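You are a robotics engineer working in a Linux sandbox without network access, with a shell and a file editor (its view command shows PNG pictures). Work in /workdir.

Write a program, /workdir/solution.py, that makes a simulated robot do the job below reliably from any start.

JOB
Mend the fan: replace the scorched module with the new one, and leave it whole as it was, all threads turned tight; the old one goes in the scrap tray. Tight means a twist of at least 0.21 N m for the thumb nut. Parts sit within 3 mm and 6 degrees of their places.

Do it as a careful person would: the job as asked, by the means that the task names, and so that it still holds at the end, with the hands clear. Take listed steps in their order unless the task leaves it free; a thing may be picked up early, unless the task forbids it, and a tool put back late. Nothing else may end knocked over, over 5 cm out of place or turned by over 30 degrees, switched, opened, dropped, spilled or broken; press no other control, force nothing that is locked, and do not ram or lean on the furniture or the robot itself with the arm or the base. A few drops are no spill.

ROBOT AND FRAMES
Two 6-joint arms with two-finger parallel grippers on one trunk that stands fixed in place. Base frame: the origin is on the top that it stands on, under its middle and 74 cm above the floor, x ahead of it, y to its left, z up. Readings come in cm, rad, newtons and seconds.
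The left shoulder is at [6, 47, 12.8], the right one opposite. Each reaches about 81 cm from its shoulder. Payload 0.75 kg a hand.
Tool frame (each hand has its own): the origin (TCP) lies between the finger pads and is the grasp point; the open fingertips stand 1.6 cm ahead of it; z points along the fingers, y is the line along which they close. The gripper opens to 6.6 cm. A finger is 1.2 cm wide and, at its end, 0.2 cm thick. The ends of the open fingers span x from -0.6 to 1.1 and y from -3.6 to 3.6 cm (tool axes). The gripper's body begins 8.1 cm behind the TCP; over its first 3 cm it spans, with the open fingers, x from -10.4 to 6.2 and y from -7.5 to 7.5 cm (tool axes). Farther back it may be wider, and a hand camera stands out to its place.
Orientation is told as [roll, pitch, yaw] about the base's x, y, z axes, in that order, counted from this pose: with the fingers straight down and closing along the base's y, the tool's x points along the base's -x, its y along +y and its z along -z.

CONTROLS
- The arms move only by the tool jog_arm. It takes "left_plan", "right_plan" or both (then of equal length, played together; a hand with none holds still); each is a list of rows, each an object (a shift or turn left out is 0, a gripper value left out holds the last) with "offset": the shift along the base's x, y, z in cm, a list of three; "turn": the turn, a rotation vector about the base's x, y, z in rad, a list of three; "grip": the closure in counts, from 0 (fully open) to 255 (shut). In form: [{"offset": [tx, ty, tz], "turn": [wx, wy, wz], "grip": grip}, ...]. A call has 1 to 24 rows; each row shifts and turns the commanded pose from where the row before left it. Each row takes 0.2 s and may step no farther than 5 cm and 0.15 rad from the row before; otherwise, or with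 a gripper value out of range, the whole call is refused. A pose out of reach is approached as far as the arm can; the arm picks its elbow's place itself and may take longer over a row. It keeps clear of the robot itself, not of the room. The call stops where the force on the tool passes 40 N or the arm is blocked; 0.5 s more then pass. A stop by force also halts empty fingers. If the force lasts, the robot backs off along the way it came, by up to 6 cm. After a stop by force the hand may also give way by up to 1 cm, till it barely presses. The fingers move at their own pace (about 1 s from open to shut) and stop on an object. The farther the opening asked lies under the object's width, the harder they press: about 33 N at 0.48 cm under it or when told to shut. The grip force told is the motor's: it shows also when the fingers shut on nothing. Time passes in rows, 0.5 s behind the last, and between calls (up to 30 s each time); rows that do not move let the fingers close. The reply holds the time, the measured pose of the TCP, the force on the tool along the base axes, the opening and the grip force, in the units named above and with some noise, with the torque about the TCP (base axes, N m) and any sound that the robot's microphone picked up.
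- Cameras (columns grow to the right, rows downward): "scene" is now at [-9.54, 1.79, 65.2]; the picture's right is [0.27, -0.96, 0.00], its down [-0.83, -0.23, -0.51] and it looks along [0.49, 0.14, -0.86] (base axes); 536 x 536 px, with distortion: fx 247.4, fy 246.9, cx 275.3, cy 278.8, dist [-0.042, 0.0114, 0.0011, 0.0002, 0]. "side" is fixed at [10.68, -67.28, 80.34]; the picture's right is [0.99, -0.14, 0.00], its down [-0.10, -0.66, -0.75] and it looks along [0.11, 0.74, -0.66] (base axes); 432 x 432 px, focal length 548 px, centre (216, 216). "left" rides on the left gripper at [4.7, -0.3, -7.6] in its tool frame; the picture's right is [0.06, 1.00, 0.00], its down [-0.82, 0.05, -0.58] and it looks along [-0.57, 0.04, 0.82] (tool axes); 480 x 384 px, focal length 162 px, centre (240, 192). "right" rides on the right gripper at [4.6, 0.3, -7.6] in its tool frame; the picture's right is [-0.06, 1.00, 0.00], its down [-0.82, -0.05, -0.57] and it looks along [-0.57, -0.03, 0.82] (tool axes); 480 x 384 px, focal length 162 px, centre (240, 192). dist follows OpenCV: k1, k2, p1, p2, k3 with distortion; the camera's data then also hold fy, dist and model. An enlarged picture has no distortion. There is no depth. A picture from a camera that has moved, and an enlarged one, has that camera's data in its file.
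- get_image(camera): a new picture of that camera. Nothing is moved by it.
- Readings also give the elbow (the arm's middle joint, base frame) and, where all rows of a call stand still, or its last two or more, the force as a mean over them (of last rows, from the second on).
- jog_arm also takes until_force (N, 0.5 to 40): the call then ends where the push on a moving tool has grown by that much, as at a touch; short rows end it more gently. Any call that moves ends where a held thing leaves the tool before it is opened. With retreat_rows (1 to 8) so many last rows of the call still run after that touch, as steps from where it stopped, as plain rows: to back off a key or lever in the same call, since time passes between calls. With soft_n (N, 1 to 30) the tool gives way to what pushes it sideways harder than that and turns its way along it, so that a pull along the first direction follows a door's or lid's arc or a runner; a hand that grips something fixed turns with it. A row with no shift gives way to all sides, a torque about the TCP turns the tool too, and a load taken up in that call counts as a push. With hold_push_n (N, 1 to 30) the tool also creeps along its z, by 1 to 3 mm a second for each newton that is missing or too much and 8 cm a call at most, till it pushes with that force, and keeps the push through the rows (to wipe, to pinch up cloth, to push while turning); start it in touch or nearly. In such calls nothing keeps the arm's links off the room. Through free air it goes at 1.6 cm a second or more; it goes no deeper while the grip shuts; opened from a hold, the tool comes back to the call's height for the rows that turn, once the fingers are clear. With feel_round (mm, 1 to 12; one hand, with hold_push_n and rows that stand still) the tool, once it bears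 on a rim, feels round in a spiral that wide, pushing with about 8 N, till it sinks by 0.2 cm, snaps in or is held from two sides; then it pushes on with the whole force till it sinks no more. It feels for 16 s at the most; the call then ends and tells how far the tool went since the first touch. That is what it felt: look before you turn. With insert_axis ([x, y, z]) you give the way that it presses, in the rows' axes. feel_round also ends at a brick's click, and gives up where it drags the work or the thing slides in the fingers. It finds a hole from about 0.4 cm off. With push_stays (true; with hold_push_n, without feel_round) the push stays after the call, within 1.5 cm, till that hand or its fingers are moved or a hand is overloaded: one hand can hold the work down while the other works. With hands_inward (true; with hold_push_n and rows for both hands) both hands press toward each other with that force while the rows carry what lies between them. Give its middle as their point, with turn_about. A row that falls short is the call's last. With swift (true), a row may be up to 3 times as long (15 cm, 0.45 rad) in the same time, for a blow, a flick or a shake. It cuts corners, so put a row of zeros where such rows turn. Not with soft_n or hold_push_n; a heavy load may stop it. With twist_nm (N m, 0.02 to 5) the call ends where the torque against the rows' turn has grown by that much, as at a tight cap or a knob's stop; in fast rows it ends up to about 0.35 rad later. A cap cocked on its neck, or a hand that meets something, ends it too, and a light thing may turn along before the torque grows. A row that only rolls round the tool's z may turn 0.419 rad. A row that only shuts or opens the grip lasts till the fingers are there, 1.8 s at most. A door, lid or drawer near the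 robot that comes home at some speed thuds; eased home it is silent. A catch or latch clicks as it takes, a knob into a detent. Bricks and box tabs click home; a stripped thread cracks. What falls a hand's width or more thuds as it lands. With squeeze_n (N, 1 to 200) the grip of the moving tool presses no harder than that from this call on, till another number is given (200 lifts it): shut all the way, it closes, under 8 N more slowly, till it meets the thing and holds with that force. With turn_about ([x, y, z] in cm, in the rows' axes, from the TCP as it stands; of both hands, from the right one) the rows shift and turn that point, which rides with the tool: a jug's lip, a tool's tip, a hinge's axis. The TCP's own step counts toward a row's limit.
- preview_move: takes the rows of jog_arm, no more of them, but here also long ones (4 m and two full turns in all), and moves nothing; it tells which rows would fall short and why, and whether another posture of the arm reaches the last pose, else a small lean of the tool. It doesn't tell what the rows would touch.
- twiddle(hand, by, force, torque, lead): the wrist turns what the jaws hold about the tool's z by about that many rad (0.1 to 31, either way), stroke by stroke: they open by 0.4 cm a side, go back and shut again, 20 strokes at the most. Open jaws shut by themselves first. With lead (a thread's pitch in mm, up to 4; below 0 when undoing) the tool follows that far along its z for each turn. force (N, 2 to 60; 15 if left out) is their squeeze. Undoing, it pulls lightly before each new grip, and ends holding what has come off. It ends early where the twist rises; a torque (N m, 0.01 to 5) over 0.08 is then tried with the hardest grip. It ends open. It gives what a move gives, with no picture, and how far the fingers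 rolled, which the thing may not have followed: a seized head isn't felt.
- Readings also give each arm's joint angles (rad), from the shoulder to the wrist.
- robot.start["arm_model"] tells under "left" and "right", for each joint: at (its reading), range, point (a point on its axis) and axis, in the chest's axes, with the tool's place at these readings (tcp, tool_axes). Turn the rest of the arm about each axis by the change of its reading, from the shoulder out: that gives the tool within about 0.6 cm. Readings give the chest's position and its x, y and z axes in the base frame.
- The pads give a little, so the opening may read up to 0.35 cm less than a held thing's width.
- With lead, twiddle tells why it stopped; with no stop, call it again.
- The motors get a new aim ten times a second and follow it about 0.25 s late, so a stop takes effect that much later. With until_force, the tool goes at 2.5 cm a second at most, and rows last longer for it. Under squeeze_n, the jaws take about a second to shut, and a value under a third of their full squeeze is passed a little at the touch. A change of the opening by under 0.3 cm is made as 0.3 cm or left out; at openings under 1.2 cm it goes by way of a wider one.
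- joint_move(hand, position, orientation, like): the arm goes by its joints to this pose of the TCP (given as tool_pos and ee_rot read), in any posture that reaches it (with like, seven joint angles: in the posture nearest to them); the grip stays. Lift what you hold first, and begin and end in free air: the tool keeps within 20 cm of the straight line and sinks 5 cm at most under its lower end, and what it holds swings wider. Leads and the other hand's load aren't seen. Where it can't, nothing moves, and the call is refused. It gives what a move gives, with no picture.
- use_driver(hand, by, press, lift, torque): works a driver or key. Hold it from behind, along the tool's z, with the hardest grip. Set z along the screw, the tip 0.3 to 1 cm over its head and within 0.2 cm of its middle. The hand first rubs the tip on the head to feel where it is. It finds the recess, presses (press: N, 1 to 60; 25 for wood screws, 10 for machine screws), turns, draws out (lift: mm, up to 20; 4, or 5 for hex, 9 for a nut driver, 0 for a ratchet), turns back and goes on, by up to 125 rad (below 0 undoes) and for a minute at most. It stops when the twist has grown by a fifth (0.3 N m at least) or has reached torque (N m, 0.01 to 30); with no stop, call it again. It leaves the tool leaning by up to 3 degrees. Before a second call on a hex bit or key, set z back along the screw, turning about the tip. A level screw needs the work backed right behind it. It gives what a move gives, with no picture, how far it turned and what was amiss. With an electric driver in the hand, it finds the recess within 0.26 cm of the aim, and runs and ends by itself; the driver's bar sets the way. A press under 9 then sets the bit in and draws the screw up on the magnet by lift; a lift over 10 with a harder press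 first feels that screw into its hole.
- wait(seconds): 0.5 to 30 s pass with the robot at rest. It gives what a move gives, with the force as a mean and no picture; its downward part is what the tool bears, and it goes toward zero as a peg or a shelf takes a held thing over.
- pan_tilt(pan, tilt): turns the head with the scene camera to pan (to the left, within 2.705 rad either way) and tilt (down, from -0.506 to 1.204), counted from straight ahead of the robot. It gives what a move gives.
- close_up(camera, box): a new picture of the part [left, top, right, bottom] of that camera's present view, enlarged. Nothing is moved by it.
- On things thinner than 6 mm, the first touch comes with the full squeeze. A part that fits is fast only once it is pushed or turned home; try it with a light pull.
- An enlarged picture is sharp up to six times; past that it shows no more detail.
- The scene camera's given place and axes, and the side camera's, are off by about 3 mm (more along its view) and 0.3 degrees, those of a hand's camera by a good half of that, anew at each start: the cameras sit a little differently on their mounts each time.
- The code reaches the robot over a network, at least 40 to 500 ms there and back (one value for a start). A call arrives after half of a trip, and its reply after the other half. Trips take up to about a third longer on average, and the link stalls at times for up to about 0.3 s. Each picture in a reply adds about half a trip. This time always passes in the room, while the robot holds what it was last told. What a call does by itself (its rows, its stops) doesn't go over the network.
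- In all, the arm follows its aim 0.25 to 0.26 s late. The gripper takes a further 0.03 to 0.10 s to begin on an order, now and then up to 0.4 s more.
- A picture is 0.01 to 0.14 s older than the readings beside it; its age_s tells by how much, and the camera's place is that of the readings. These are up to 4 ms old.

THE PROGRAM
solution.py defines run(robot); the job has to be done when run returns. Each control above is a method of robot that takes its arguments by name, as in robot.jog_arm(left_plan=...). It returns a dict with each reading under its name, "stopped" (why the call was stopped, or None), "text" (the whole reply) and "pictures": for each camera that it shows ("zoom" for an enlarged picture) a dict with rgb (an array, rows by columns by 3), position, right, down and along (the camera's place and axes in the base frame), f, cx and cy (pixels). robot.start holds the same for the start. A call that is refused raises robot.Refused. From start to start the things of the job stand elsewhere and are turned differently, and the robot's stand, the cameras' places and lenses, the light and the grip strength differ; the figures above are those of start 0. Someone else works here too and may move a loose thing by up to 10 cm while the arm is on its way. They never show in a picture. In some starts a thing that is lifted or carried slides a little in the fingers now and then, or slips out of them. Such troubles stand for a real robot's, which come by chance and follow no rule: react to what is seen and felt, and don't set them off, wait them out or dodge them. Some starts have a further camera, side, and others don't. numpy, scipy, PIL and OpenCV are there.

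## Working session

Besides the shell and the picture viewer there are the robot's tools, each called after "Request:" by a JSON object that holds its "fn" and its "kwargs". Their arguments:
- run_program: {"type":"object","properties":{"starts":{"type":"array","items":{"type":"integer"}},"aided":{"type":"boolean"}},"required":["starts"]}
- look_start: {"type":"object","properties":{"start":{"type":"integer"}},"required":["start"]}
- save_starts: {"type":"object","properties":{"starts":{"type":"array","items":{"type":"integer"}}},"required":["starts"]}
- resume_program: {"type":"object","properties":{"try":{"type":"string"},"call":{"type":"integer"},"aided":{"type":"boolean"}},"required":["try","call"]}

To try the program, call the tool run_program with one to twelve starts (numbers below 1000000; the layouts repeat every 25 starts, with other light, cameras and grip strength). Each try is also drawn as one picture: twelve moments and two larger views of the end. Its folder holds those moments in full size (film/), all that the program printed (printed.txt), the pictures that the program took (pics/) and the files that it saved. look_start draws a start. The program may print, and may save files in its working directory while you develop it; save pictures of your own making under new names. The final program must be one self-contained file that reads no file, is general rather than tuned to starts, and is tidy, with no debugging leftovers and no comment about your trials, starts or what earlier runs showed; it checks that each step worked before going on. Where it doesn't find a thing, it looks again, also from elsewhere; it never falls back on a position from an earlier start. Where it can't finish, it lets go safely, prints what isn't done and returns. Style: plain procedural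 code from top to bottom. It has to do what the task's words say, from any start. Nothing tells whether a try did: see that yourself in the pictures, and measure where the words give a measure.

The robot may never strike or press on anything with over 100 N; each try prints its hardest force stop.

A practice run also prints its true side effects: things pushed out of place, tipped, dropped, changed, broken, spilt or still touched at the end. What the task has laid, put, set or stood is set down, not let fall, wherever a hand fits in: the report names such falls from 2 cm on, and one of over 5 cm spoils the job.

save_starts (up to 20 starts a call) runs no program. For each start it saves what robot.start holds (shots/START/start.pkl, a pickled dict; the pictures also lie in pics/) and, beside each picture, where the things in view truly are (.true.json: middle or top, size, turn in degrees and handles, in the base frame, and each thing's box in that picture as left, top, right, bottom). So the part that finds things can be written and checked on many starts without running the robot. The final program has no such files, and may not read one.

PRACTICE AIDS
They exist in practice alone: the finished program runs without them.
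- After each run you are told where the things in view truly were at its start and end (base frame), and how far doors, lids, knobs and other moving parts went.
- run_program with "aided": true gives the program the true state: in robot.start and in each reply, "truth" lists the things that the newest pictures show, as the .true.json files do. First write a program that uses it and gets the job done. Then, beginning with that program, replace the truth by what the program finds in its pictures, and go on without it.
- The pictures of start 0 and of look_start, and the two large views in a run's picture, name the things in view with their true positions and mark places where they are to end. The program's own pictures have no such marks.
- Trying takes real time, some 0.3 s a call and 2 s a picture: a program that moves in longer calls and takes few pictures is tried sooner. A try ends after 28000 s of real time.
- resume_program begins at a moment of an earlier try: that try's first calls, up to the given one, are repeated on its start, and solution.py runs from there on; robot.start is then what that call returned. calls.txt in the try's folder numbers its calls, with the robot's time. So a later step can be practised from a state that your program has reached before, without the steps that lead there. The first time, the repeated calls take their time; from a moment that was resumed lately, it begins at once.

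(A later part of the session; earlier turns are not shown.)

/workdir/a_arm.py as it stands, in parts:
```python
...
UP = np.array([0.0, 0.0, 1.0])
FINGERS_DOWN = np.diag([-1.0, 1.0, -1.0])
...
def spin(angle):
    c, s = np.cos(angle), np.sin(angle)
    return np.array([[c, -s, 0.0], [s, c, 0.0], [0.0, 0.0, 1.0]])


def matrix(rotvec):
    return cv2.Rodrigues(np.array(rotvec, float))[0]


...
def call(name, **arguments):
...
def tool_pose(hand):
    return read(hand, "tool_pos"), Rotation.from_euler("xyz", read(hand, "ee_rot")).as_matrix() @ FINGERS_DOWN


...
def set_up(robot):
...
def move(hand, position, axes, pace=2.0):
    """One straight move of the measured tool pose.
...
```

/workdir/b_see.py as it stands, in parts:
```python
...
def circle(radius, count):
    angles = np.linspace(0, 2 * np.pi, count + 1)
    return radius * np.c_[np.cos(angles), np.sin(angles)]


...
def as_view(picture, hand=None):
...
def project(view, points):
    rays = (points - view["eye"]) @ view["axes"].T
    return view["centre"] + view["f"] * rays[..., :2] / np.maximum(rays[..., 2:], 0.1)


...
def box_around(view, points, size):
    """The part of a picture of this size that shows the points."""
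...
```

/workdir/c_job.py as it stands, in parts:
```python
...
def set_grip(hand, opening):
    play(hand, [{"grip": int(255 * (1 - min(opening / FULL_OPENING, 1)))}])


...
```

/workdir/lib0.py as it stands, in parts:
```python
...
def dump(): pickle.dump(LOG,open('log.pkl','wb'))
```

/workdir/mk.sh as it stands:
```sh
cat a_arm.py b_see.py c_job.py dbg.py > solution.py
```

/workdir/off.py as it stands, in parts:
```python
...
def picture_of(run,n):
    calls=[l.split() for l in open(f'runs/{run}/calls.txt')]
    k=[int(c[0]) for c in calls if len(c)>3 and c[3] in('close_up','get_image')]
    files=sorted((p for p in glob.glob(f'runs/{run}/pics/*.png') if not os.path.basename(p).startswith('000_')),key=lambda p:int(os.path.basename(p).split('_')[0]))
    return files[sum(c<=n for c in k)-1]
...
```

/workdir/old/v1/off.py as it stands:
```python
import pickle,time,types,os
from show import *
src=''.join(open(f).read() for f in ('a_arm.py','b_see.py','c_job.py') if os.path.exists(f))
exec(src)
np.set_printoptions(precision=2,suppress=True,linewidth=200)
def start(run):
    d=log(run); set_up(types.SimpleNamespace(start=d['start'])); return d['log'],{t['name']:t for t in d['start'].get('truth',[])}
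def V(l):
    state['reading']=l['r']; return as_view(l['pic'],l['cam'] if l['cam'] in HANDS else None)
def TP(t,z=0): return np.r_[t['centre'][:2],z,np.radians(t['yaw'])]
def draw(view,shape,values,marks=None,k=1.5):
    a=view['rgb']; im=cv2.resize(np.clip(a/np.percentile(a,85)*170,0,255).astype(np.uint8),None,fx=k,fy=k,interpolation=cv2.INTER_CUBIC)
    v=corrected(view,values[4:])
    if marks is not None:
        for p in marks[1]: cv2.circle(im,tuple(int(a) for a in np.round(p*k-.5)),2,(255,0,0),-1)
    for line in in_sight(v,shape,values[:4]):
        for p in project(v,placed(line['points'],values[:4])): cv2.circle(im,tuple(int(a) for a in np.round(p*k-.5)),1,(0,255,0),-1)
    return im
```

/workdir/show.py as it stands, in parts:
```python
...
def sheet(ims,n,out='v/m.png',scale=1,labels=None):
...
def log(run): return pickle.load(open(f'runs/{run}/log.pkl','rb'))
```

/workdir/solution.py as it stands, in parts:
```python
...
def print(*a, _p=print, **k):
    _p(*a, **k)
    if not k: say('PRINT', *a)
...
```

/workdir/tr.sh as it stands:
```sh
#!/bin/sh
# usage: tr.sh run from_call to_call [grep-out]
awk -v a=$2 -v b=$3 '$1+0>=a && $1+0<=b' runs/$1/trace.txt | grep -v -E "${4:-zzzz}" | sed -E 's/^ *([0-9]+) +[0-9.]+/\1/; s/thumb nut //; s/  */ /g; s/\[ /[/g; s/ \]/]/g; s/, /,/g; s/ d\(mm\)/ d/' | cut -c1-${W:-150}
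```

```bash
cd /workdir && cat > mv.sh <<'E'
#!/bin/sh
# usage: mv.sh run from to
awk -v a=$2 -v b=$3 '$1+0>=a && $1+0<=b' runs/$1/moves.txt | grep -v close_up | sed -E 's/^([0-9]+) [0-9.]+ jog_arm/\1/; s/  */ /g; s/\[ /[/g; s/ \]/]/g'
E
chmod +x mv.sh; for r in 0 7 44; do echo "== $r"; grep -B2 -A0 'STOP.*force' runs/020_start$r/trace.txt | sed -E 's/  */ /g' | cut -c1-130; done
```

```text
== 0
 208 256.3 fit#15 1 at [ 0.14 0. -2.12] d(mm) [ 1.45 0.04 -0.22] dyaw 0.0 tilt [0. 0.11] sc 1.00 sh 0.89
 213 260.6 < lower left -0.03 side [-1.17 0.9 ] tcp [28.8 35.53 3.09] F [ 1.1 -0.2 3.2] Tz 0.01
 224 270.0 STOP jog_arm stopped in row 1 (left hand): the force on the tool passed its limit at 57 N (the readings are from after 
== 7
 337 444.6 < lower left -0.02 side [-1.3 0. ] tcp [26.21 35.72 3.08] F [-1. -0.3 2.9] Tz -0.07
 345 452.2 < lower left 1.43 side [ 1.1 -0.3] tcp [26.45 35.69 2.03] F [ 1.7 1.1 12. ] Tz 0.1
 346 453.1 STOP jog_arm stopped in row 1 (left hand): the force on the tool passed its limit at 40 N (the readings are from after 
--
 539 668.3 fit#47 1 at [20.51 19.41 -0.12] d(mm) [ 3.85 5.24 -0.62] dyaw 0.1 tilt [0.03 0.02] sc 1.00 sh 1.00
 541 671.7 fit#48 1 at [20.48 19.41 0.02] d(mm) [-0.3 -0.02 1.43] dyaw -0.0 tilt [0.01 0.02] sc 1.00 sh 0.97
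 546 677.7 STOP jog_arm stopped in row 1 (left hand): the force on the tool passed its limit at 40 N (the readings are from after 
--
 580 722.0 fit#50 1 at [20.46 19.39 0.05] d(mm) [ 0.26 -0.63 0.93] dyaw 0.0 tilt [0.01 0.03] sc 1.00 sh 1.00
 587 728.5 fit#51 1 at [20.48 19.41 0.07] d(mm) [0.26 0.19 0.23] dyaw 0.0 tilt [0.04 0.06] sc 1.00 sh 1.00
 588 730.0 STOP jog_arm stopped in row 1 (left hand): the force on the tool passed its limit at 43 N (the readings are from after 
--
 624 775.8 fit#53 1 at [20.48 19.38 0.07] d(mm) [ 0.92 -0.07 1.36] dyaw -0.0 tilt [0.03 0.03] sc 1.00 sh 1.00
 631 782.5 fit#54 1 at [20.49 19.39 0.04] d(mm) [ 0.09 0.11 -0.22] dyaw 0.0 tilt [0.01 0.05] sc 1.00 sh 0.97
 632 784.3 STOP jog_arm stopped in row 1 (left hand): the force on the tool passed its limit at 40 N (the readings are from after 
--
 668 830.9 fit#56 1 at [20.47 19.39 0.03] d(mm) [ 0.66 -0.33 0.84] dyaw 0.0 tilt [0.03 0.05] sc 1.00 sh 1.00
 675 837.5 fit#57 1 at [20.5 19.39 0.06] d(mm) [0.28 0. 0.28] dyaw 0.0 tilt [0.01 0.07] sc 1.00 sh 0.94
 678 841.1 STOP jog_arm stopped in row 1 (left hand): the force on the tool passed its limit at 56 N (the readings are from after 
== 44
 328 418.4 fit#27 1 at [-0.15 -0.02 -1.1 ] d(mm) [ 0.03 0.01 -0.05] dyaw 0.0 tilt [-0.01 0.44] sc 0.95 sh 1.00
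 333 422.8 < lower left -0.08 side [ 0.2 -0.66] tcp [13.14 30.01 2.91] F [-0.6 -0.6 4.8] Tz -0.03
 338 427.2 STOP jog_arm stopped in row 1 (left hand): the force on the tool passed its limit at 42 N (the readings are from after 
--
 416 508.3 fit#35 1 at [ 0.02 -0.02 -1.45] d(mm) [ 0.02 -0.01 -0.08] dyaw -0.0 tilt [0. 0.24] sc 0.95 sh 1.00
 421 512.6 < lower left 0.03 side [-0.74 0.49] tcp [12.99 30.29 3.36] F [-0.4 -1.1 5. ] Tz -0.02
 428 518.9 STOP jog_arm stopped in row 1 (left hand): the force on the tool passed its limit at 40 N (the readings are from after 
```

```bash
cd /workdir && ./mv.sh 020_start0 213 225; echo; ./mv.sh 020_start7 338 346; echo; ./mv.sh 020_start7 542 546;  ./mv.sh 020_start7 583 588; echo; ./mv.sh 020_start44 333 338
```

```text
213 1 d [-0.13 -0.09 -0.48] p [28.8 35.53 3.09] q6 0.035 F [1.1 -0.2 3.2] Tz 0.01 w 2.96
214 1 d [0.65 -0.29 0.08] p [29.02 35.43 2.86] q6 0.04 F [-5.7 3.8 1.4] Tz 0.03 w 2.96
215 1 d [-0.63 0.19 -0.58] p [28.89 35.37 2.65] q6 0.037 F [0.8 0.6 2.5] Tz 0.03 w 2.96
216 1 d [0.09 0.15 -0.25] p [28.98 35.48 2.37] q6 0.038 F [0.6 -0.1 3.3] Tz 0.05 w 2.96
217 1 d [-0.11 -0.12 -0.26] p [28.89 35.46 2.2] q6 0.047 F [1.7 1.3 7.7] Tz 0.0 w 2.96
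218 1 d [0.03 -0.02 -0.25] p [28.89 35.45 2.16] q6 0.049 F [-1.2 2.2 20.5] Tz 0.16 w 2.96
219 1 d [0.53 -0.29 0.06] p [28.97 35.41 2.06] q6 0.045 F [-11. 8. 19.1] Tz 0.19 w 2.96
220 1 d [-0.5 0.39 -0.56] p [29.01 35.38 1.89] q6 0.037 F [-6.8 3.9 23.2] Tz 0.05 w 2.96
221 1 d [-0.08 0.06 -0.25] p [29.05 35.38 1.71] q6 0.037 F [-5.2 1.8 23.4] Tz 0.15 w 2.96
222 1 d [-0.13 0.06 -0.25] p [29.06 35.32 1.6] q6 0.04 F [-3.6 0.8 26.8] Tz 0.17 w 2.96
223 1 d [-0.14 0.12 -0.25] p [29.06 35.31 1.59] q6 0.044 F [-5.2 3.5 37.8] Tz 0.11 w 2.96
224 1 d [-0.11 0.2 -0.25] p [29.06 35.32 1.61] q6 0.04 F [-3.4 1.9 0.7] Tz -0.06 w 2.96
225 1 d [0.45 -0.34 1.64] p [29.22 35.25 2.62] q6 0.028 F [1.5 -0.5 -8.1] Tz 0.02 w 2.96

338 1 d [0.14 0. -0.25] p [26.4 35.7 2.86] q6 -0.391 F [0.3 -0.5 4.4] Tz 0.09 w 4.33
339 1 d [-0.05 0.02 -0.25] p [26.46 35.73 2.55] q6 -0.379 F [1.1 -0.4 4.4] Tz 0.05 w 4.33
340 1 d [-0.12 -0.01 -0.26] p [26.23 35.75 2.32] q6 -0.389 F [0.9 -2. 3.8] Tz -0.07 w 4.33
341 1 d [0.66 -0.23 0.05] p [26.4 35.7 2.22] q6 -0.394 F [-7. 4.7 6.3] Tz -0.03 w 4.33
342 1 d [-0.55 0.3 -0.55] p [26.48 35.67 2.06] q6 -0.387 F [1. -1.2 10.] Tz -0.11 w 4.33
343 1 d [-0.18 -0.03 -0.25] p [26.48 35.67 2.03] q6 -0.387 F [0.2 -0.3 19.7] Tz -0.09 w 4.33
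344 1 d [-0.14 0.05 -0.25] p [26.48 35.67 2.01] q6 -0.387 F [-3.9 3.6 27.] Tz -0.07 w 4.33
345 1 d [0. 0. 0.45] p [26.45 35.69 2.03] q6 -0.368 F [1.7 1.1 12.] Tz 0.1 w 4.33
346 1 d [0 0 0] p [26.49 35.84 2.08] q6 -0.365 F [-1.1 1.8 1.3] Tz -0.05 w 5.89

542 3 d [-0.09 0.05 -2.51] p [20.62 19.07 2.73] q6 1.463 F [-2.2 4.1 16.5] Tz -0.1 w 4.8
543 1 d [-0.05 0.38 -0.59] p [20.71 19.02 2.65] q6 1.466 F [-4.2 6.1 24.2] Tz -0.11 w 4.8
544 1 d [-0.39 0.5 -0.49] p [20.63 19.02 2.66] q6 1.47 F [-4.5 9.8 29.3] Tz -0.24 w 4.8
545 1 d [-0.07 0.45 -0.5] p [20.58 19.04 2.66] q6 1.477 F [-5.7 9.4 36.1] Tz -0.09 w 4.8
546 1 d [-0.11 0.39 -0.49] p [20.64 19.03 2.71] q6 1.482 F [0.3 -1.3 2.9] Tz 0.0 w 4.8
583 1 d [-0.31 0.32 -0.39] p [20.7 19.09 2.54] q6 1.225 F [-0.2 6.7 24.1] Tz 0.15 w 4.8
584 1 d [-0.23 0.18 -0.38] p [20.64 19.06 2.52] q6 1.22 F [1.9 3.7 28.8] Tz 0.3 w 4.8
585 1 d [-0.09 0.4 -0.34] p [20.66 19.04 2.49] q6 1.22 F [3.5 -1. 34.] Tz 0.5 w 4.8
586 1 d [-0.26 0.52 -0.29] p [20.71 19.05 2.5] q6 1.218 F [4.2 0. 36.7] Tz 0.57 w 4.8
588 1 d [-0.22 0.39 -0.28] p [20.73 19.02 2.56] q6 1.223 F [0.2 -0.3 3.1] Tz 0.04 w 4.8

333 1 d [0.1 0.02 -0.55] p [13.14 30.01 2.91] q6 -0.019 F [-0.6 -0.6 4.8] Tz -0.03 w 4.28
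334 1 d [-0.03 0.06 -0.26] p [13.14 30.11 2.52] q6 -0.026 F [1.6 -2.2 3.8] Tz 0.0 w 4.28
335 1 d [-0.02 -0.04 -0.26] p [13.1 30.03 2.32] q6 -0.007 F [1.2 -0.6 4.8] Tz 0.07 w 4.28
336 1 d [0.03 0.05 -0.26] p [13.11 30.01 2.11] q6 -0.007 F [-1.5 1.8 11.8] Tz -0.06 w 4.28
337 1 d [0.01 0.06 -0.26] p [13.12 29.98 2.1] q6 -0.024 F [-4. 6.8 24.4] Tz -0.08 w 4.28
338 1 d [-0. 0.1 -0.25] p [13.13 29.97 2.11] q6 -0.026 F [1. 0.5 3.2] Tz 0.01 w 4.28
```

```bash
cd /workdir && W=170 ./tr.sh 020_start7 500 720 'side|fit#' | head -30; python - <<'E'
from off import *
r='020_start7'
ims=[np.array(Image.open(picture_of(r,n)).convert('RGB')) for n in (541,587,575)]
sheet(ims,3,scale=.9)
E
ls runs/020_start7/film
```

```text
525 < lies_at True
525 < put_on_stud foot=[22.9,7.9,6.1]/-163.0 head=[22.4,9.5,9.0]/-163.0 nut=[15.5,22.6,0.8]/-12.0 new=[22.8,8.0,6.5]/-73.0 sco=[25.9,35.4,0.7]/134.0
525 > take thumb nut
546 STOP jog_arm stopped in row 1 (left hand): the force on the tool passed its limit at 40 N (the readings are from after the stop); the commanded pose is now the mea
546 PRINT Trouble: stopped in row 1 (left hand): the force on the tool passed its limit at 40 N (the readings are from after the stop); the commanded pose is now the meas
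546 > recover
573 search scene [15.36 22.2] 13.0
573 guess [20.46 19.5 0. -1.45] foot=[22.7,7.6,6.1]/-161.0 head=[22.1,9.2,9.0]/-159.0 nut=[20.5,19.6,0.8]/-11.0 new=[22.7,7.6,6.5]/-71.0 sco=[25.9,35.4,0.7]/134.0
573 < recover foot=[22.7,7.6,6.1]/-161.0 head=[22.1,9.2,9.0]/-159.0 nut=[20.5,19.6,0.8]/-11.0 new=[22.7,7.6,6.5]/-71.0 sco=[25.9,35.4,0.7]/134.0
573 > take thumb nut
588 STOP jog_arm stopped in row 1 (left hand): the force on the tool passed its limit at 43 N (the readings are from after the stop); the commanded pose is now the mea
588 PRINT Trouble: stopped in row 1 (left hand): the force on the tool passed its limit at 43 N (the readings are from after the stop); the commanded pose is now the meas
588 > recover
615 search scene [20.46 19.5] 13.0
615 guess [20.34 19.62 0. -1.45] foot=[22.8,7.2,6.1]/-161.0 head=[22.3,8.8,9.0]/-162.0 nut=[20.5,19.6,0.8]/-11.0 new=[22.8,7.2,6.5]/-72.0 sco=[25.9,35.4,0.7]/134.0
615 < recover foot=[22.8,7.2,6.1]/-161.0 head=[22.3,8.8,9.0]/-162.0 nut=[20.5,19.6,0.8]/-11.0 new=[22.8,7.2,6.5]/-72.0 sco=[25.9,35.4,0.7]/134.0
615 > take thumb nut
632 STOP jog_arm stopped in row 1 (left hand): the force on the tool passed its limit at 40 N (the readings are from after the stop); the commanded pose is now the mea
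632 PRINT Trouble: stopped in row 1 (left hand): the force on the tool passed its limit at 40 N (the readings are from after the stop); the commanded pose is now the meas
632 > recover
659 search scene [20.34 19.62] 13.0
659 guess [20.46 19.62 0. -1.45] foot=[22.9,7.0,6.1]/-162.0 head=[22.4,8.6,9.0]/-163.0 nut=[20.5,19.6,0.8]/-11.0 new=[22.9,7.0,6.5]/-72.0 sco=[25.9,35.4,0.7]/134.0
659 < recover foot=[22.9,7.0,6.1]/-162.0 head=[22.4,8.6,9.0]/-163.0 nut=[20.5,19.6,0.8]/-11.0 new=[22.9,7.0,6.5]/-72.0 sco=[25.9,35.4,0.7]/134.0
659 > take thumb nut
678 STOP jog_arm stopped in row 1 (left hand): the force on the tool passed its limit at 56 N (the readings are from after the stop); the commanded pose is now the mea
678 PRINT Trouble: stopped in row 1 (left hand): the force on the tool passed its limit at 56 N (the readings are from after the stop); the commanded pose is now the meas
678 > recover
707 search scene [20.46 19.62] 13.0
707 guess [20.46 19.62 0. -1.45] foot=[23.0,6.7,6.1]/-162.0 head=[22.5,8.3,9.0]/-163.0 nut=[20.5,19.6,0.8]/-11.0 new=[23.0,6.7,6.5]/-73.0 sco=[25.9,35.4,0.7]/134.0
707 < recover foot=[23.0,6.7,6.1]/-162.0 head=[22.5,8.3,9.0]/-163.0 nut=[20.5,19.6,0.8]/-11.0 new=[23.0,6.7,6.5]/-73.0 sco=[25.9,35.4,0.7]/134.0
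00_0s.png
01_42s.png
02_91s.png
03_149s.png
04_236s.png
05_363s.png
06_483s.png
07_629s.png
08_745s.png
09_858s.png
10_1022s.png
11_1249s.png
```

View /workdir/v/m.png

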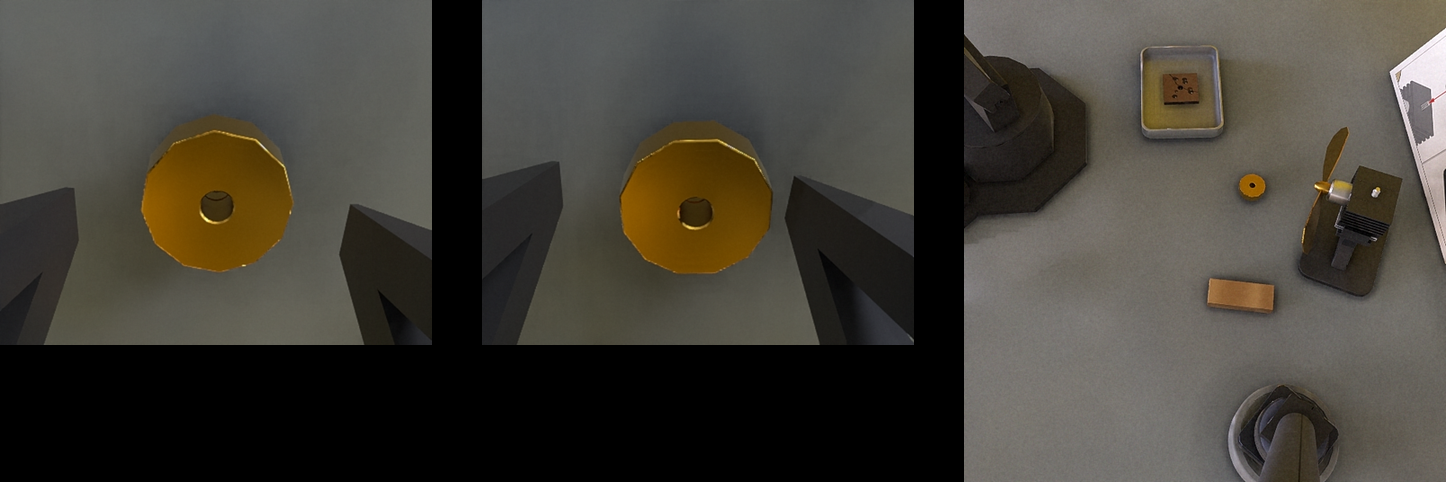

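```bash
cd /workdir && cat > exp3.py <<'E'

import pickle
def run(robot):
    set_up(robot); h='left'; L=[]
    call('pan_tilt',pan=0.7,tilt=0.75)
    def shot(tag):
        p,r=tool_pose(h); mid=p-r[:,2]*8
        whole=as_view(call('get_image',camera='scene')['pictures']['scene'])
        pts=mid+np.array([[x,y,z] for x in(-11,11) for y in(-11,11) for z in(-9,9)])
        pic=call('close_up',camera='scene',box=box_around(whole,pts,np.array([536,536])))['pictures']['zoom']
        L.append((tag,p,r,dict(pic)))
    eye=np.array(robot.start['pictures']['scene']['position'])
    set_grip(h,4.8)
    for tag,pos,pitch,rolls in (('side',[34,26,33],0.75,(0,np.pi/2,np.pi)),('front',[24,22,42],-2.3,(0,))):
        pos=np.array(pos,float)
        for ro in rolls:
            d=np.arctan2(*(pos-eye)[1::-1])
            R=spin(d)@matrix([0,pitch,0])@spin(ro)@FINGERS_DOWN
            e=Rotation.from_matrix(R@FINGERS_DOWN).as_euler('xyz')
            try:
                call('joint_move',hand=h,position=pos.tolist(),orientation=e.tolist()); shot(tag)
            except Mishap as m: print(tag,ro,m)
    for pos,z in (([20,15,45],None),([26,12,40],None),([10,22,50],None)):
        pos=np.array(pos,float); z=(eye-pos)/np.linalg.norm(eye-pos); y=np.cross(UP,z); y/=np.linalg.norm(y)
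        R=np.c_[np.cross(y,z),y,z]
        try:
            call('joint_move',hand=h,position=pos.tolist(),orientation=Rotation.from_matrix(R@FINGERS_DOWN).as_euler('xyz').tolist()); shot('at'); break
        except Mishap as m: print('at',m)
    pickle.dump(L,open('log.pkl','wb'))
E
cat a_arm.py b_see.py c_job.py exp3.py > solution.py
```

```text
(no output)
```

Request:
{"fn": "run_program", "kwargs": {"starts": [16], "aided": true}}

```text
start 16: the program ran to its end; ended at 6 s after 9 calls; force stops 0; side effects: none; picture: runs/021_start16/film.png
truly, at the start (base frame, cm): stove fan foot middle [11.0, 24.0, 6.1], turned -165.0 degrees; new module middle [0.0, 13.7, 1.7], turned -135.0 degrees; stove fan head middle [10.5, 25.7, 9.0], turned -165.0 degrees; thumb nut middle [11.0, 24.0, 12.0], turned -165.0 degrees; scrap top [33.7, 25.9, 0.4], turned -161.0 degrees; left curio cabinet left door middle [50.7, -62.7, 26.0], turned to 0.0 degrees (shut 0.0, open 100.0); scrap tray middle [33.7, 25.9, 1.1], turned -161.0 degrees; green swivel arm middle [49.1, 42.1, 1.2], turned -45.0 degrees; stove fan leaflet middle [21.2, -6.9, 13.3], turned -137.0 degrees
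truly, at the end (base frame, cm): stove fan foot middle [11.0, 24.0, 6.1], turned -165.0 degrees; new module middle [0.0, 13.7, 1.7], turned -135.0 degrees; stove fan head middle [10.5, 25.7, 9.0], turned -165.0 degrees; thumb nut middle [11.0, 24.0, 12.0], turned -165.0 degrees; scrap top [33.7, 25.9, 0.4], turned -161.0 degrees; left curio cabinet left door middle [50.7, -62.7, 26.0], turned to 0.0 degrees (shut 0.0, open 100.0); scrap tray middle [33.7, 25.9, 1.1], turned -161.0 degrees; green swivel arm middle [49.1, 42.1, 1.2], turned -45.0 degrees; stove fan leaflet middle [21.2, -6.9, 13.3], turned -137.0 degrees
truly, parts that move: left curio cabinet left door turns from 0 (shut) to 100 (open) degrees: 0 at the start, 0 to 0 on the way, 0 at the end
side 0 joint_move was refused: it found no way there; nothing moved
side 1.5707963267948966 joint_move was refused: it found no way there; nothing moved
side 3.141592653589793 joint_move was refused: it found no way there; nothing moved
front 0 joint_move was refused: it found no way there; nothing moved
at joint_move was refused: it found no way there; nothing moved
at joint_move was refused: it found no way there; nothing moved
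at joint_move was refused: it found no way there; nothing moved
```

```bash
cd /workdir && cat > exp3.py <<'E'

import pickle
def run(robot):
    set_up(robot); h='left'; L=[]
    call('pan_tilt',pan=0.7,tilt=0.75)
    def shot(tag):
        p,r=tool_pose(h); mid=p-r[:,2]*7
        whole=as_view(call('get_image',camera='scene')['pictures']['scene'])
        pts=mid+np.array([[x,y,z] for x in(-8,8) for y in(-8,8) for z in(-7,7)])
        pic=call('close_up',camera='scene',box=box_around(whole,pts,np.array([536,536])))['pictures']['zoom']
        L.append((tag,p,r,dict(pic)))
    eye=np.array(robot.start['pictures']['scene']['position'])
    set_grip(h,4.8)
    pos=np.array([28.,28,36]); d=np.arctan2(*(pos-eye)[1::-1])
    for pitch in (0.5,1.1):
      for ro in (0,-np.pi/2,-np.pi)[::1 if pitch<1 else -1]:
        R=spin(d)@matrix([0,pitch,0])@spin(ro)@FINGERS_DOWN
        try:
            move(h,pos,R); shot((pitch,ro))
        except Mishap as m: print(ro,m)
    pickle.dump(L,open('log.pkl','wb'))
E
cat a_arm.py b_see.py c_job.py exp3.py > solution.py
```

```text
(no output)
```

Request:
{"fn": "run_program", "kwargs": {"starts": [16], "aided": true}}

```text
start 16: the program ran to its end; ended at 17 s after 11 calls; force stops 0; side effects: none; picture: runs/022_start16/film.png
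truly, at the start (base frame, cm): stove fan foot middle [11.0, 24.0, 6.1], turned -165.0 degrees; new module middle [0.0, 13.7, 1.7], turned -135.0 degrees; stove fan head middle [10.5, 25.7, 9.0], turned -165.0 degrees; thumb nut middle [11.0, 24.0, 12.0], turned -165.0 degrees; scrap top [33.7, 25.9, 0.4], turned -161.0 degrees; left curio cabinet left door middle [50.7, -62.7, 26.0], turned to 0.0 degrees (shut 0.0, open 100.0); scrap tray middle [33.7, 25.9, 1.1], turned -161.0 degrees; green swivel arm middle [49.1, 42.1, 1.2], turned -45.0 degrees; stove fan leaflet middle [21.2, -6.9, 13.3], turned -137.0 degrees
truly, at the end (base frame, cm): stove fan foot middle [11.0, 24.0, 6.1], turned -165.0 degrees; new module middle [0.0, 13.7, 1.7], turned -135.0 degrees; stove fan head middle [10.5, 25.7, 9.0], turned -165.0 degrees; thumb nut middle [11.0, 24.0, 12.0], turned -165.0 degrees; scrap top [33.7, 25.9, 0.4], turned -161.0 degrees; left curio cabinet left door middle [50.7, -62.7, 26.0], turned to 0.0 degrees (shut 0.0, open 100.0); scrap tray middle [33.7, 25.9, 1.1], turned -161.0 degrees; green swivel arm middle [49.1, 42.1, 1.2], turned -45.0 degrees; stove fan leaflet middle [21.2, -6.9, 13.3], turned -137.0 degrees
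truly, parts that move: left curio cabinet left door turns from 0 (shut) to 100 (open) degrees: 0 at the start, 0 to 0 on the way, 0 at the end
-3.141592653589793 the left arm cannot reach [28. 28. 36.]
-1.5707963267948966 the left arm cannot reach [28. 28. 36.]
0 the left arm cannot reach [28. 28. 36.]
```

```bash
cd /workdir && sh mk.sh && python - <<'E'
from off import *
L=log('022_start16'); ims=[]
for tag,p,r,pic in L:
    v=as_view(pic); im=(np.clip(pic['rgb']/150.,0,1)**.6*255).astype(np.uint8).copy()
    P=lambda q:[tuple(int(a) for a in u) for u in project(v,p+np.array(q,float)@r.T)]
    for z,col in((-8.1,(255,0,0)),):
        c=P([[-10.4,-7.5,z],[6.2,-7.5,z],[6.2,7.5,z],[-10.4,7.5,z]])
        for a,b in zip(c,c[1:]+c[:1]): cv2.line(im,a,b,col,1)
    for q in P([[x,0,-8.1] for x in range(-10,7,2)]+[[0,y,-8.1] for y in range(-6,7,2)]+[[0,0,z] for z in range(-8,1,2)]): cv2.circle(im,q,2,(0,255,0),-1)
    ims.append(im)
sheet(ims,3,labels=[l[0] for l in L],scale=1)
E
```

```text
(no output)
```

View /workdir/v/m.png

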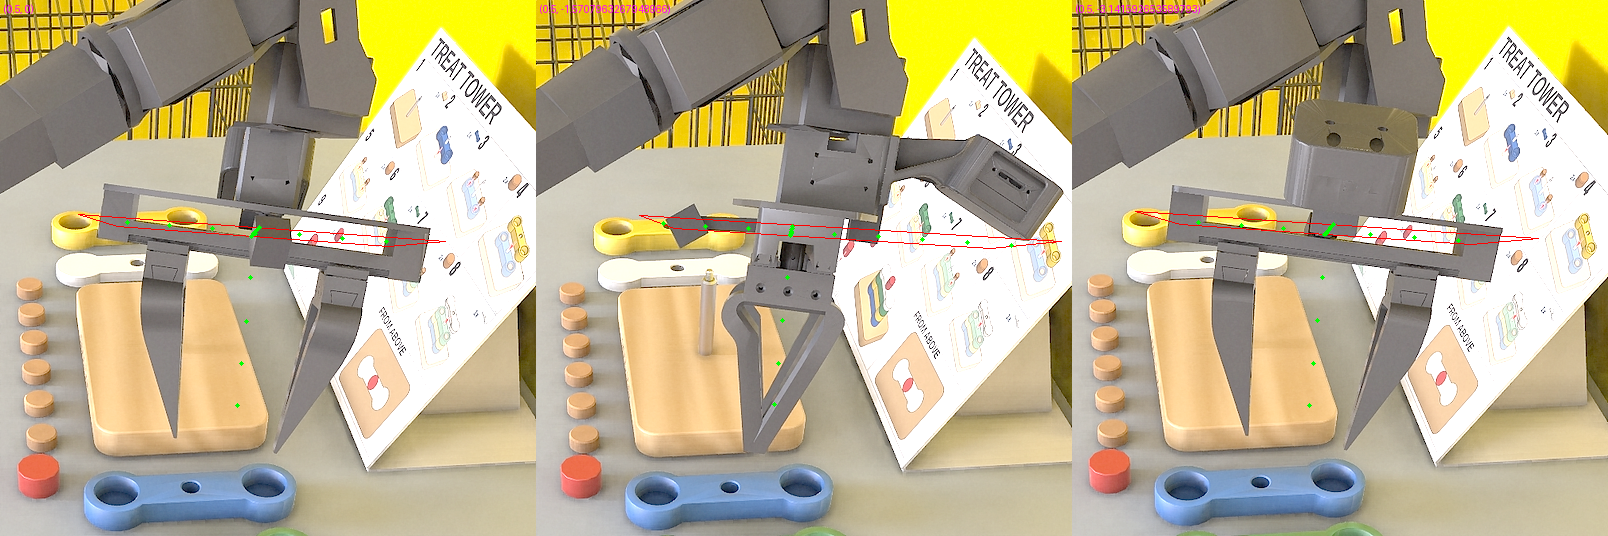

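```bash
cd /workdir && wc -l a_arm.py b_see.py c_job.py dbg.py && cat a_arm.py
```

```text
  212 a_arm.py
  338 b_see.py
  610 c_job.py
   91 dbg.py
 1251 total
import cv2
import numpy as np
from scipy.ndimage import distance_transform_edt, gaussian_filter1d, map_coordinates, maximum_filter
from scipy.optimize import least_squares
from scipy.spatial.transform import Rotation

HANDS = ("left", "right")
UP = np.array([0.0, 0.0, 1.0])
FINGERS_DOWN = np.diag([-1.0, 1.0, -1.0])
REAL_JOINTS = [0, 1, 3, 4, 5, 6]
FRICTION_BAND = np.array([2.6, 10.0, 7.0, 3.2, 4.0, 3.2]) * 1e-3
JOINT_STIFFNESS = 25000.0
FULL_OPENING = 6.6

state = {}


class Mishap(Exception):
    """A step has gone wrong."""


# ---------------------------------------------------------------- geometry

def spin(angle):
    c, s = np.cos(angle), np.sin(angle)
    return np.array([[c, -s, 0.0], [s, c, 0.0], [0.0, 0.0, 1.0]])


def matrix(rotvec):
    return cv2.Rodrigues(np.array(rotvec, float))[0]


def rotvec(mat):
    return Rotation.from_matrix(mat).as_rotvec()


def wrap(angle, period=2 * np.pi):
    return (angle + period / 2) % period - period / 2


def orthonormal(mat):
    u, _, v = np.linalg.svd(np.array(mat, float))
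    return u @ v


# ---------------------------------------------------------------- arms

def call(name, **arguments):
    try:
        reply = getattr(state["robot"], name)(**arguments)
    except state["robot"].Refused as reason:
        raise Mishap(f"{name} was refused: {reason}")
    if "left_tool_pos" in reply:
        state["reading"] = reply
    return reply


def read(hand, name):
    return np.array(state["reading"][f"{hand}_{name}"], float)


def tool_pose(hand):
    return read(hand, "tool_pos"), Rotation.from_euler("xyz", read(hand, "ee_rot")).as_matrix() @ FINGERS_DOWN


def forward(hand, q):
    """Tool position, tool axes and Jacobian at the joint angles q."""
    arm = state[hand]
    turn, shift, points, axes = np.eye(3), np.zeros(3), [], []
    for point, axis, angle in zip(arm["points"], arm["axes"], q - arm["at"]):
        points.append(turn @ point + shift)
        axes.append(turn @ axis)
        step = matrix(axis * angle)
        shift = shift + turn @ (point - step @ point)
        turn = turn @ step
    tcp = turn @ arm["tcp"] + shift
    axes = np.array(axes)
    return tcp, turn @ arm["tool_axes"], np.vstack([np.cross(axes, tcp - np.array(points)).T, axes.T])


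def inverse(hand, position, axes):
    """Joint angles for a tool pose, or None where the arm cannot take it."""
    q = read(hand, "joint angles")[REAL_JOINTS]
    for _ in range(40):
        p, r, jacobian = forward(hand, q)
        step = np.linalg.lstsq(jacobian, np.r_[position - p, rotvec(axes @ r.T)], rcond=None)[0]
        q = q + step * min(1.0, 0.3 / max(np.abs(step).max(), 1e-9))
        if np.abs(step).max() < 1e-6:
            q[5] = wrap(q[5])
            low, high = state[hand]["range"].T
            return q if (q > low - 0.01).all() and (q < high + 0.01).all() else None
    return None


def joints(hand):
    q = inverse(hand, *tool_pose(hand))
    return read(hand, "joint angles")[REAL_JOINTS] if q is None else q


def wrist_axes(hand, q):
    """The axes of the three wrist joints as columns; their zero errors turn the tool away from its reading."""
    return forward(hand, q)[2][3:, 3:]


def true_axes(hand, read_axes):
    return matrix(wrist_axes(hand, joints(hand)) @ state[hand]["wrist_error"]) @ read_axes


def set_up(robot):
    state.clear()
    state.update(robot=robot, reading=robot.start)
    chest = np.array(robot.start["chest position"], float)
    for hand in HANDS:
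        model = robot.start["arm_model"][hand]
        axes = np.array(model["axis"], float)[REAL_JOINTS]
        position, tool_axes = tool_pose(hand)
        picture = robot.start["pictures"].get(hand) or call("get_image", camera=hand)["pictures"][hand]
        mount = (tool_axes.T @ (np.array(picture["position"]) - position),
                 orthonormal([picture["right"], picture["down"], picture["along"]]) @ tool_axes)
        state[hand] = {
            "at": np.array(model["at"])[REAL_JOINTS],
            "range": np.array(model["range"])[REAL_JOINTS],
            "points": np.array(model["point"])[REAL_JOINTS] + chest,
            "axes": axes / np.linalg.norm(axes, axis=1)[:, None],
            "tcp": np.array(model["tcp"]) + chest,
            "tool_axes": orthonormal(np.array(model["tool_axes"]).T),
            "aim": (position + UP, spin(read(hand, "ee_rot")[2]) @ FINGERS_DOWN),
            "lean": np.zeros(6),
            "wrist_error": np.zeros(3),
            "told_mount": mount,
            "mount": mount,
            "lens": {"f": picture["f"], "centre": np.array([picture["cx"], picture["cy"]])},
            "held": None,
            "calibrated": False,
        }


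def grips(hand, part):
    return abs(read(hand, "grip_width") - part["width"]) < 0.45


def play(hand, rows, **options):
    """Run rows on one arm, keeping track of the commanded pose and of where each joint lies in its friction band.

    Returns whether a twist that was asked for has ended the rows.
    """
    arm = state[hand]
    before, aimed = joints(hand), inverse(hand, *arm["aim"])
    for first in range(0, len(rows), 24):
        batch = rows[first:first + 24]
        reply = call("jog_arm", **{f"{hand}_plan": batch}, **options)
        if reply["stopped"]:
            position, axes = tool_pose(hand)
            arm["aim"] = (position + 0.7 * UP, matrix(-0.011 * forward(hand, joints(hand))[2][3:, 1]) @ axes)
            if "twist_nm" not in options:
                raise Mishap(reply["stopped"])
            return True
        for row in batch:
            arm["aim"] = (arm["aim"][0] + row.get("offset", 0.0), matrix(row.get("turn", [0, 0, 0])) @ arm["aim"][1])
    went, aimed_now = joints(hand) - before, inverse(hand, *arm["aim"])
    if aimed is not None and aimed_now is not None:
        slack = np.clip(arm["lean"] + (aimed_now - aimed - went) / FRICTION_BAND, -1, 1)
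        arm["lean"] = np.where(np.abs(went) > 0.003, np.sign(went), slack)
    if arm["held"] and not grips(hand, arm["held"]):
        raise Mishap(f"the {arm['held']['name']} has slipped")
    return False


def move(hand, position, axes, pace=2.0):
    """One straight move of the measured tool pose.

    Joints that change direction are led through their friction band. A stretched arm goes slowly, as its friction reads as force.
    """
    arm = state[hand]
    start_position, start_axes = arm["aim"]
    aimed, goal = inverse(hand, start_position, start_axes), inverse(hand, position, axes)
    if goal is None or aimed is None:
        raise Mishap(f"the {hand} arm cannot reach {np.round(position, 1)}")
    change = goal - joints(hand)
    lean = np.where(np.abs(change) > 0.001, np.sign(change), arm["lean"])
    first = aimed + FRICTION_BAND * (lean - arm["lean"])
    ends = [forward(hand, q)[0] for q in (first, first + change)]
    elbow_pace = 0.06 * max(min(goal[2], aimed[2]), 0.4) ** 2
    count = int(max(np.linalg.norm(ends[1] - ends[0]) / pace, np.abs(change[[0, 5]]).sum() / 0.11, abs(change[2]) / elbow_pace)) + 1
    rows, p, r = [], start_position, start_axes
    for share in np.arange(1, count + 1) / count:
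        next_p, next_r = ends[0] + share * (ends[1] - ends[0]), forward(hand, first + share * change)[1]
        rows.append({"offset": (next_p - p).tolist(), "turn": rotvec(next_r @ r.T).tolist()})
        p, r = next_p, next_r
    play(hand, rows)


def settle(hand, position, axes, within=0.06):
    """Move gently, then correct until the readings are at the pose."""
    for _ in range(6):
        p, r = tool_pose(hand)
        off = position - p
        if np.hypot(*off[:2]) < within and abs(off[2]) < 2 * within and np.linalg.norm(rotvec(axes @ r.T)) < 0.12 * within:
            return
        move(hand, position, axes, 1.0)


def press(hand, force):
    """Bear down harder by so many newtons, commanding the joints just as that load bends them, so that no side force arises."""
    position, axes = state[hand]["aim"]
    aimed = inverse(hand, position, axes)
    if aimed is None:
        raise Mishap(f"the {hand} arm is at the end of its reach")
    next_position, next_axes, _ = forward(hand, aimed - force * forward(hand, aimed)[2][2] / JOINT_STIFFNESS)
    lean = state[hand]["lean"]
    play(hand, [{"offset": (next_position - position).tolist(), "turn": rotvec(next_axes @ axes.T).tolist()}])
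    state[hand]["lean"] = lean
```

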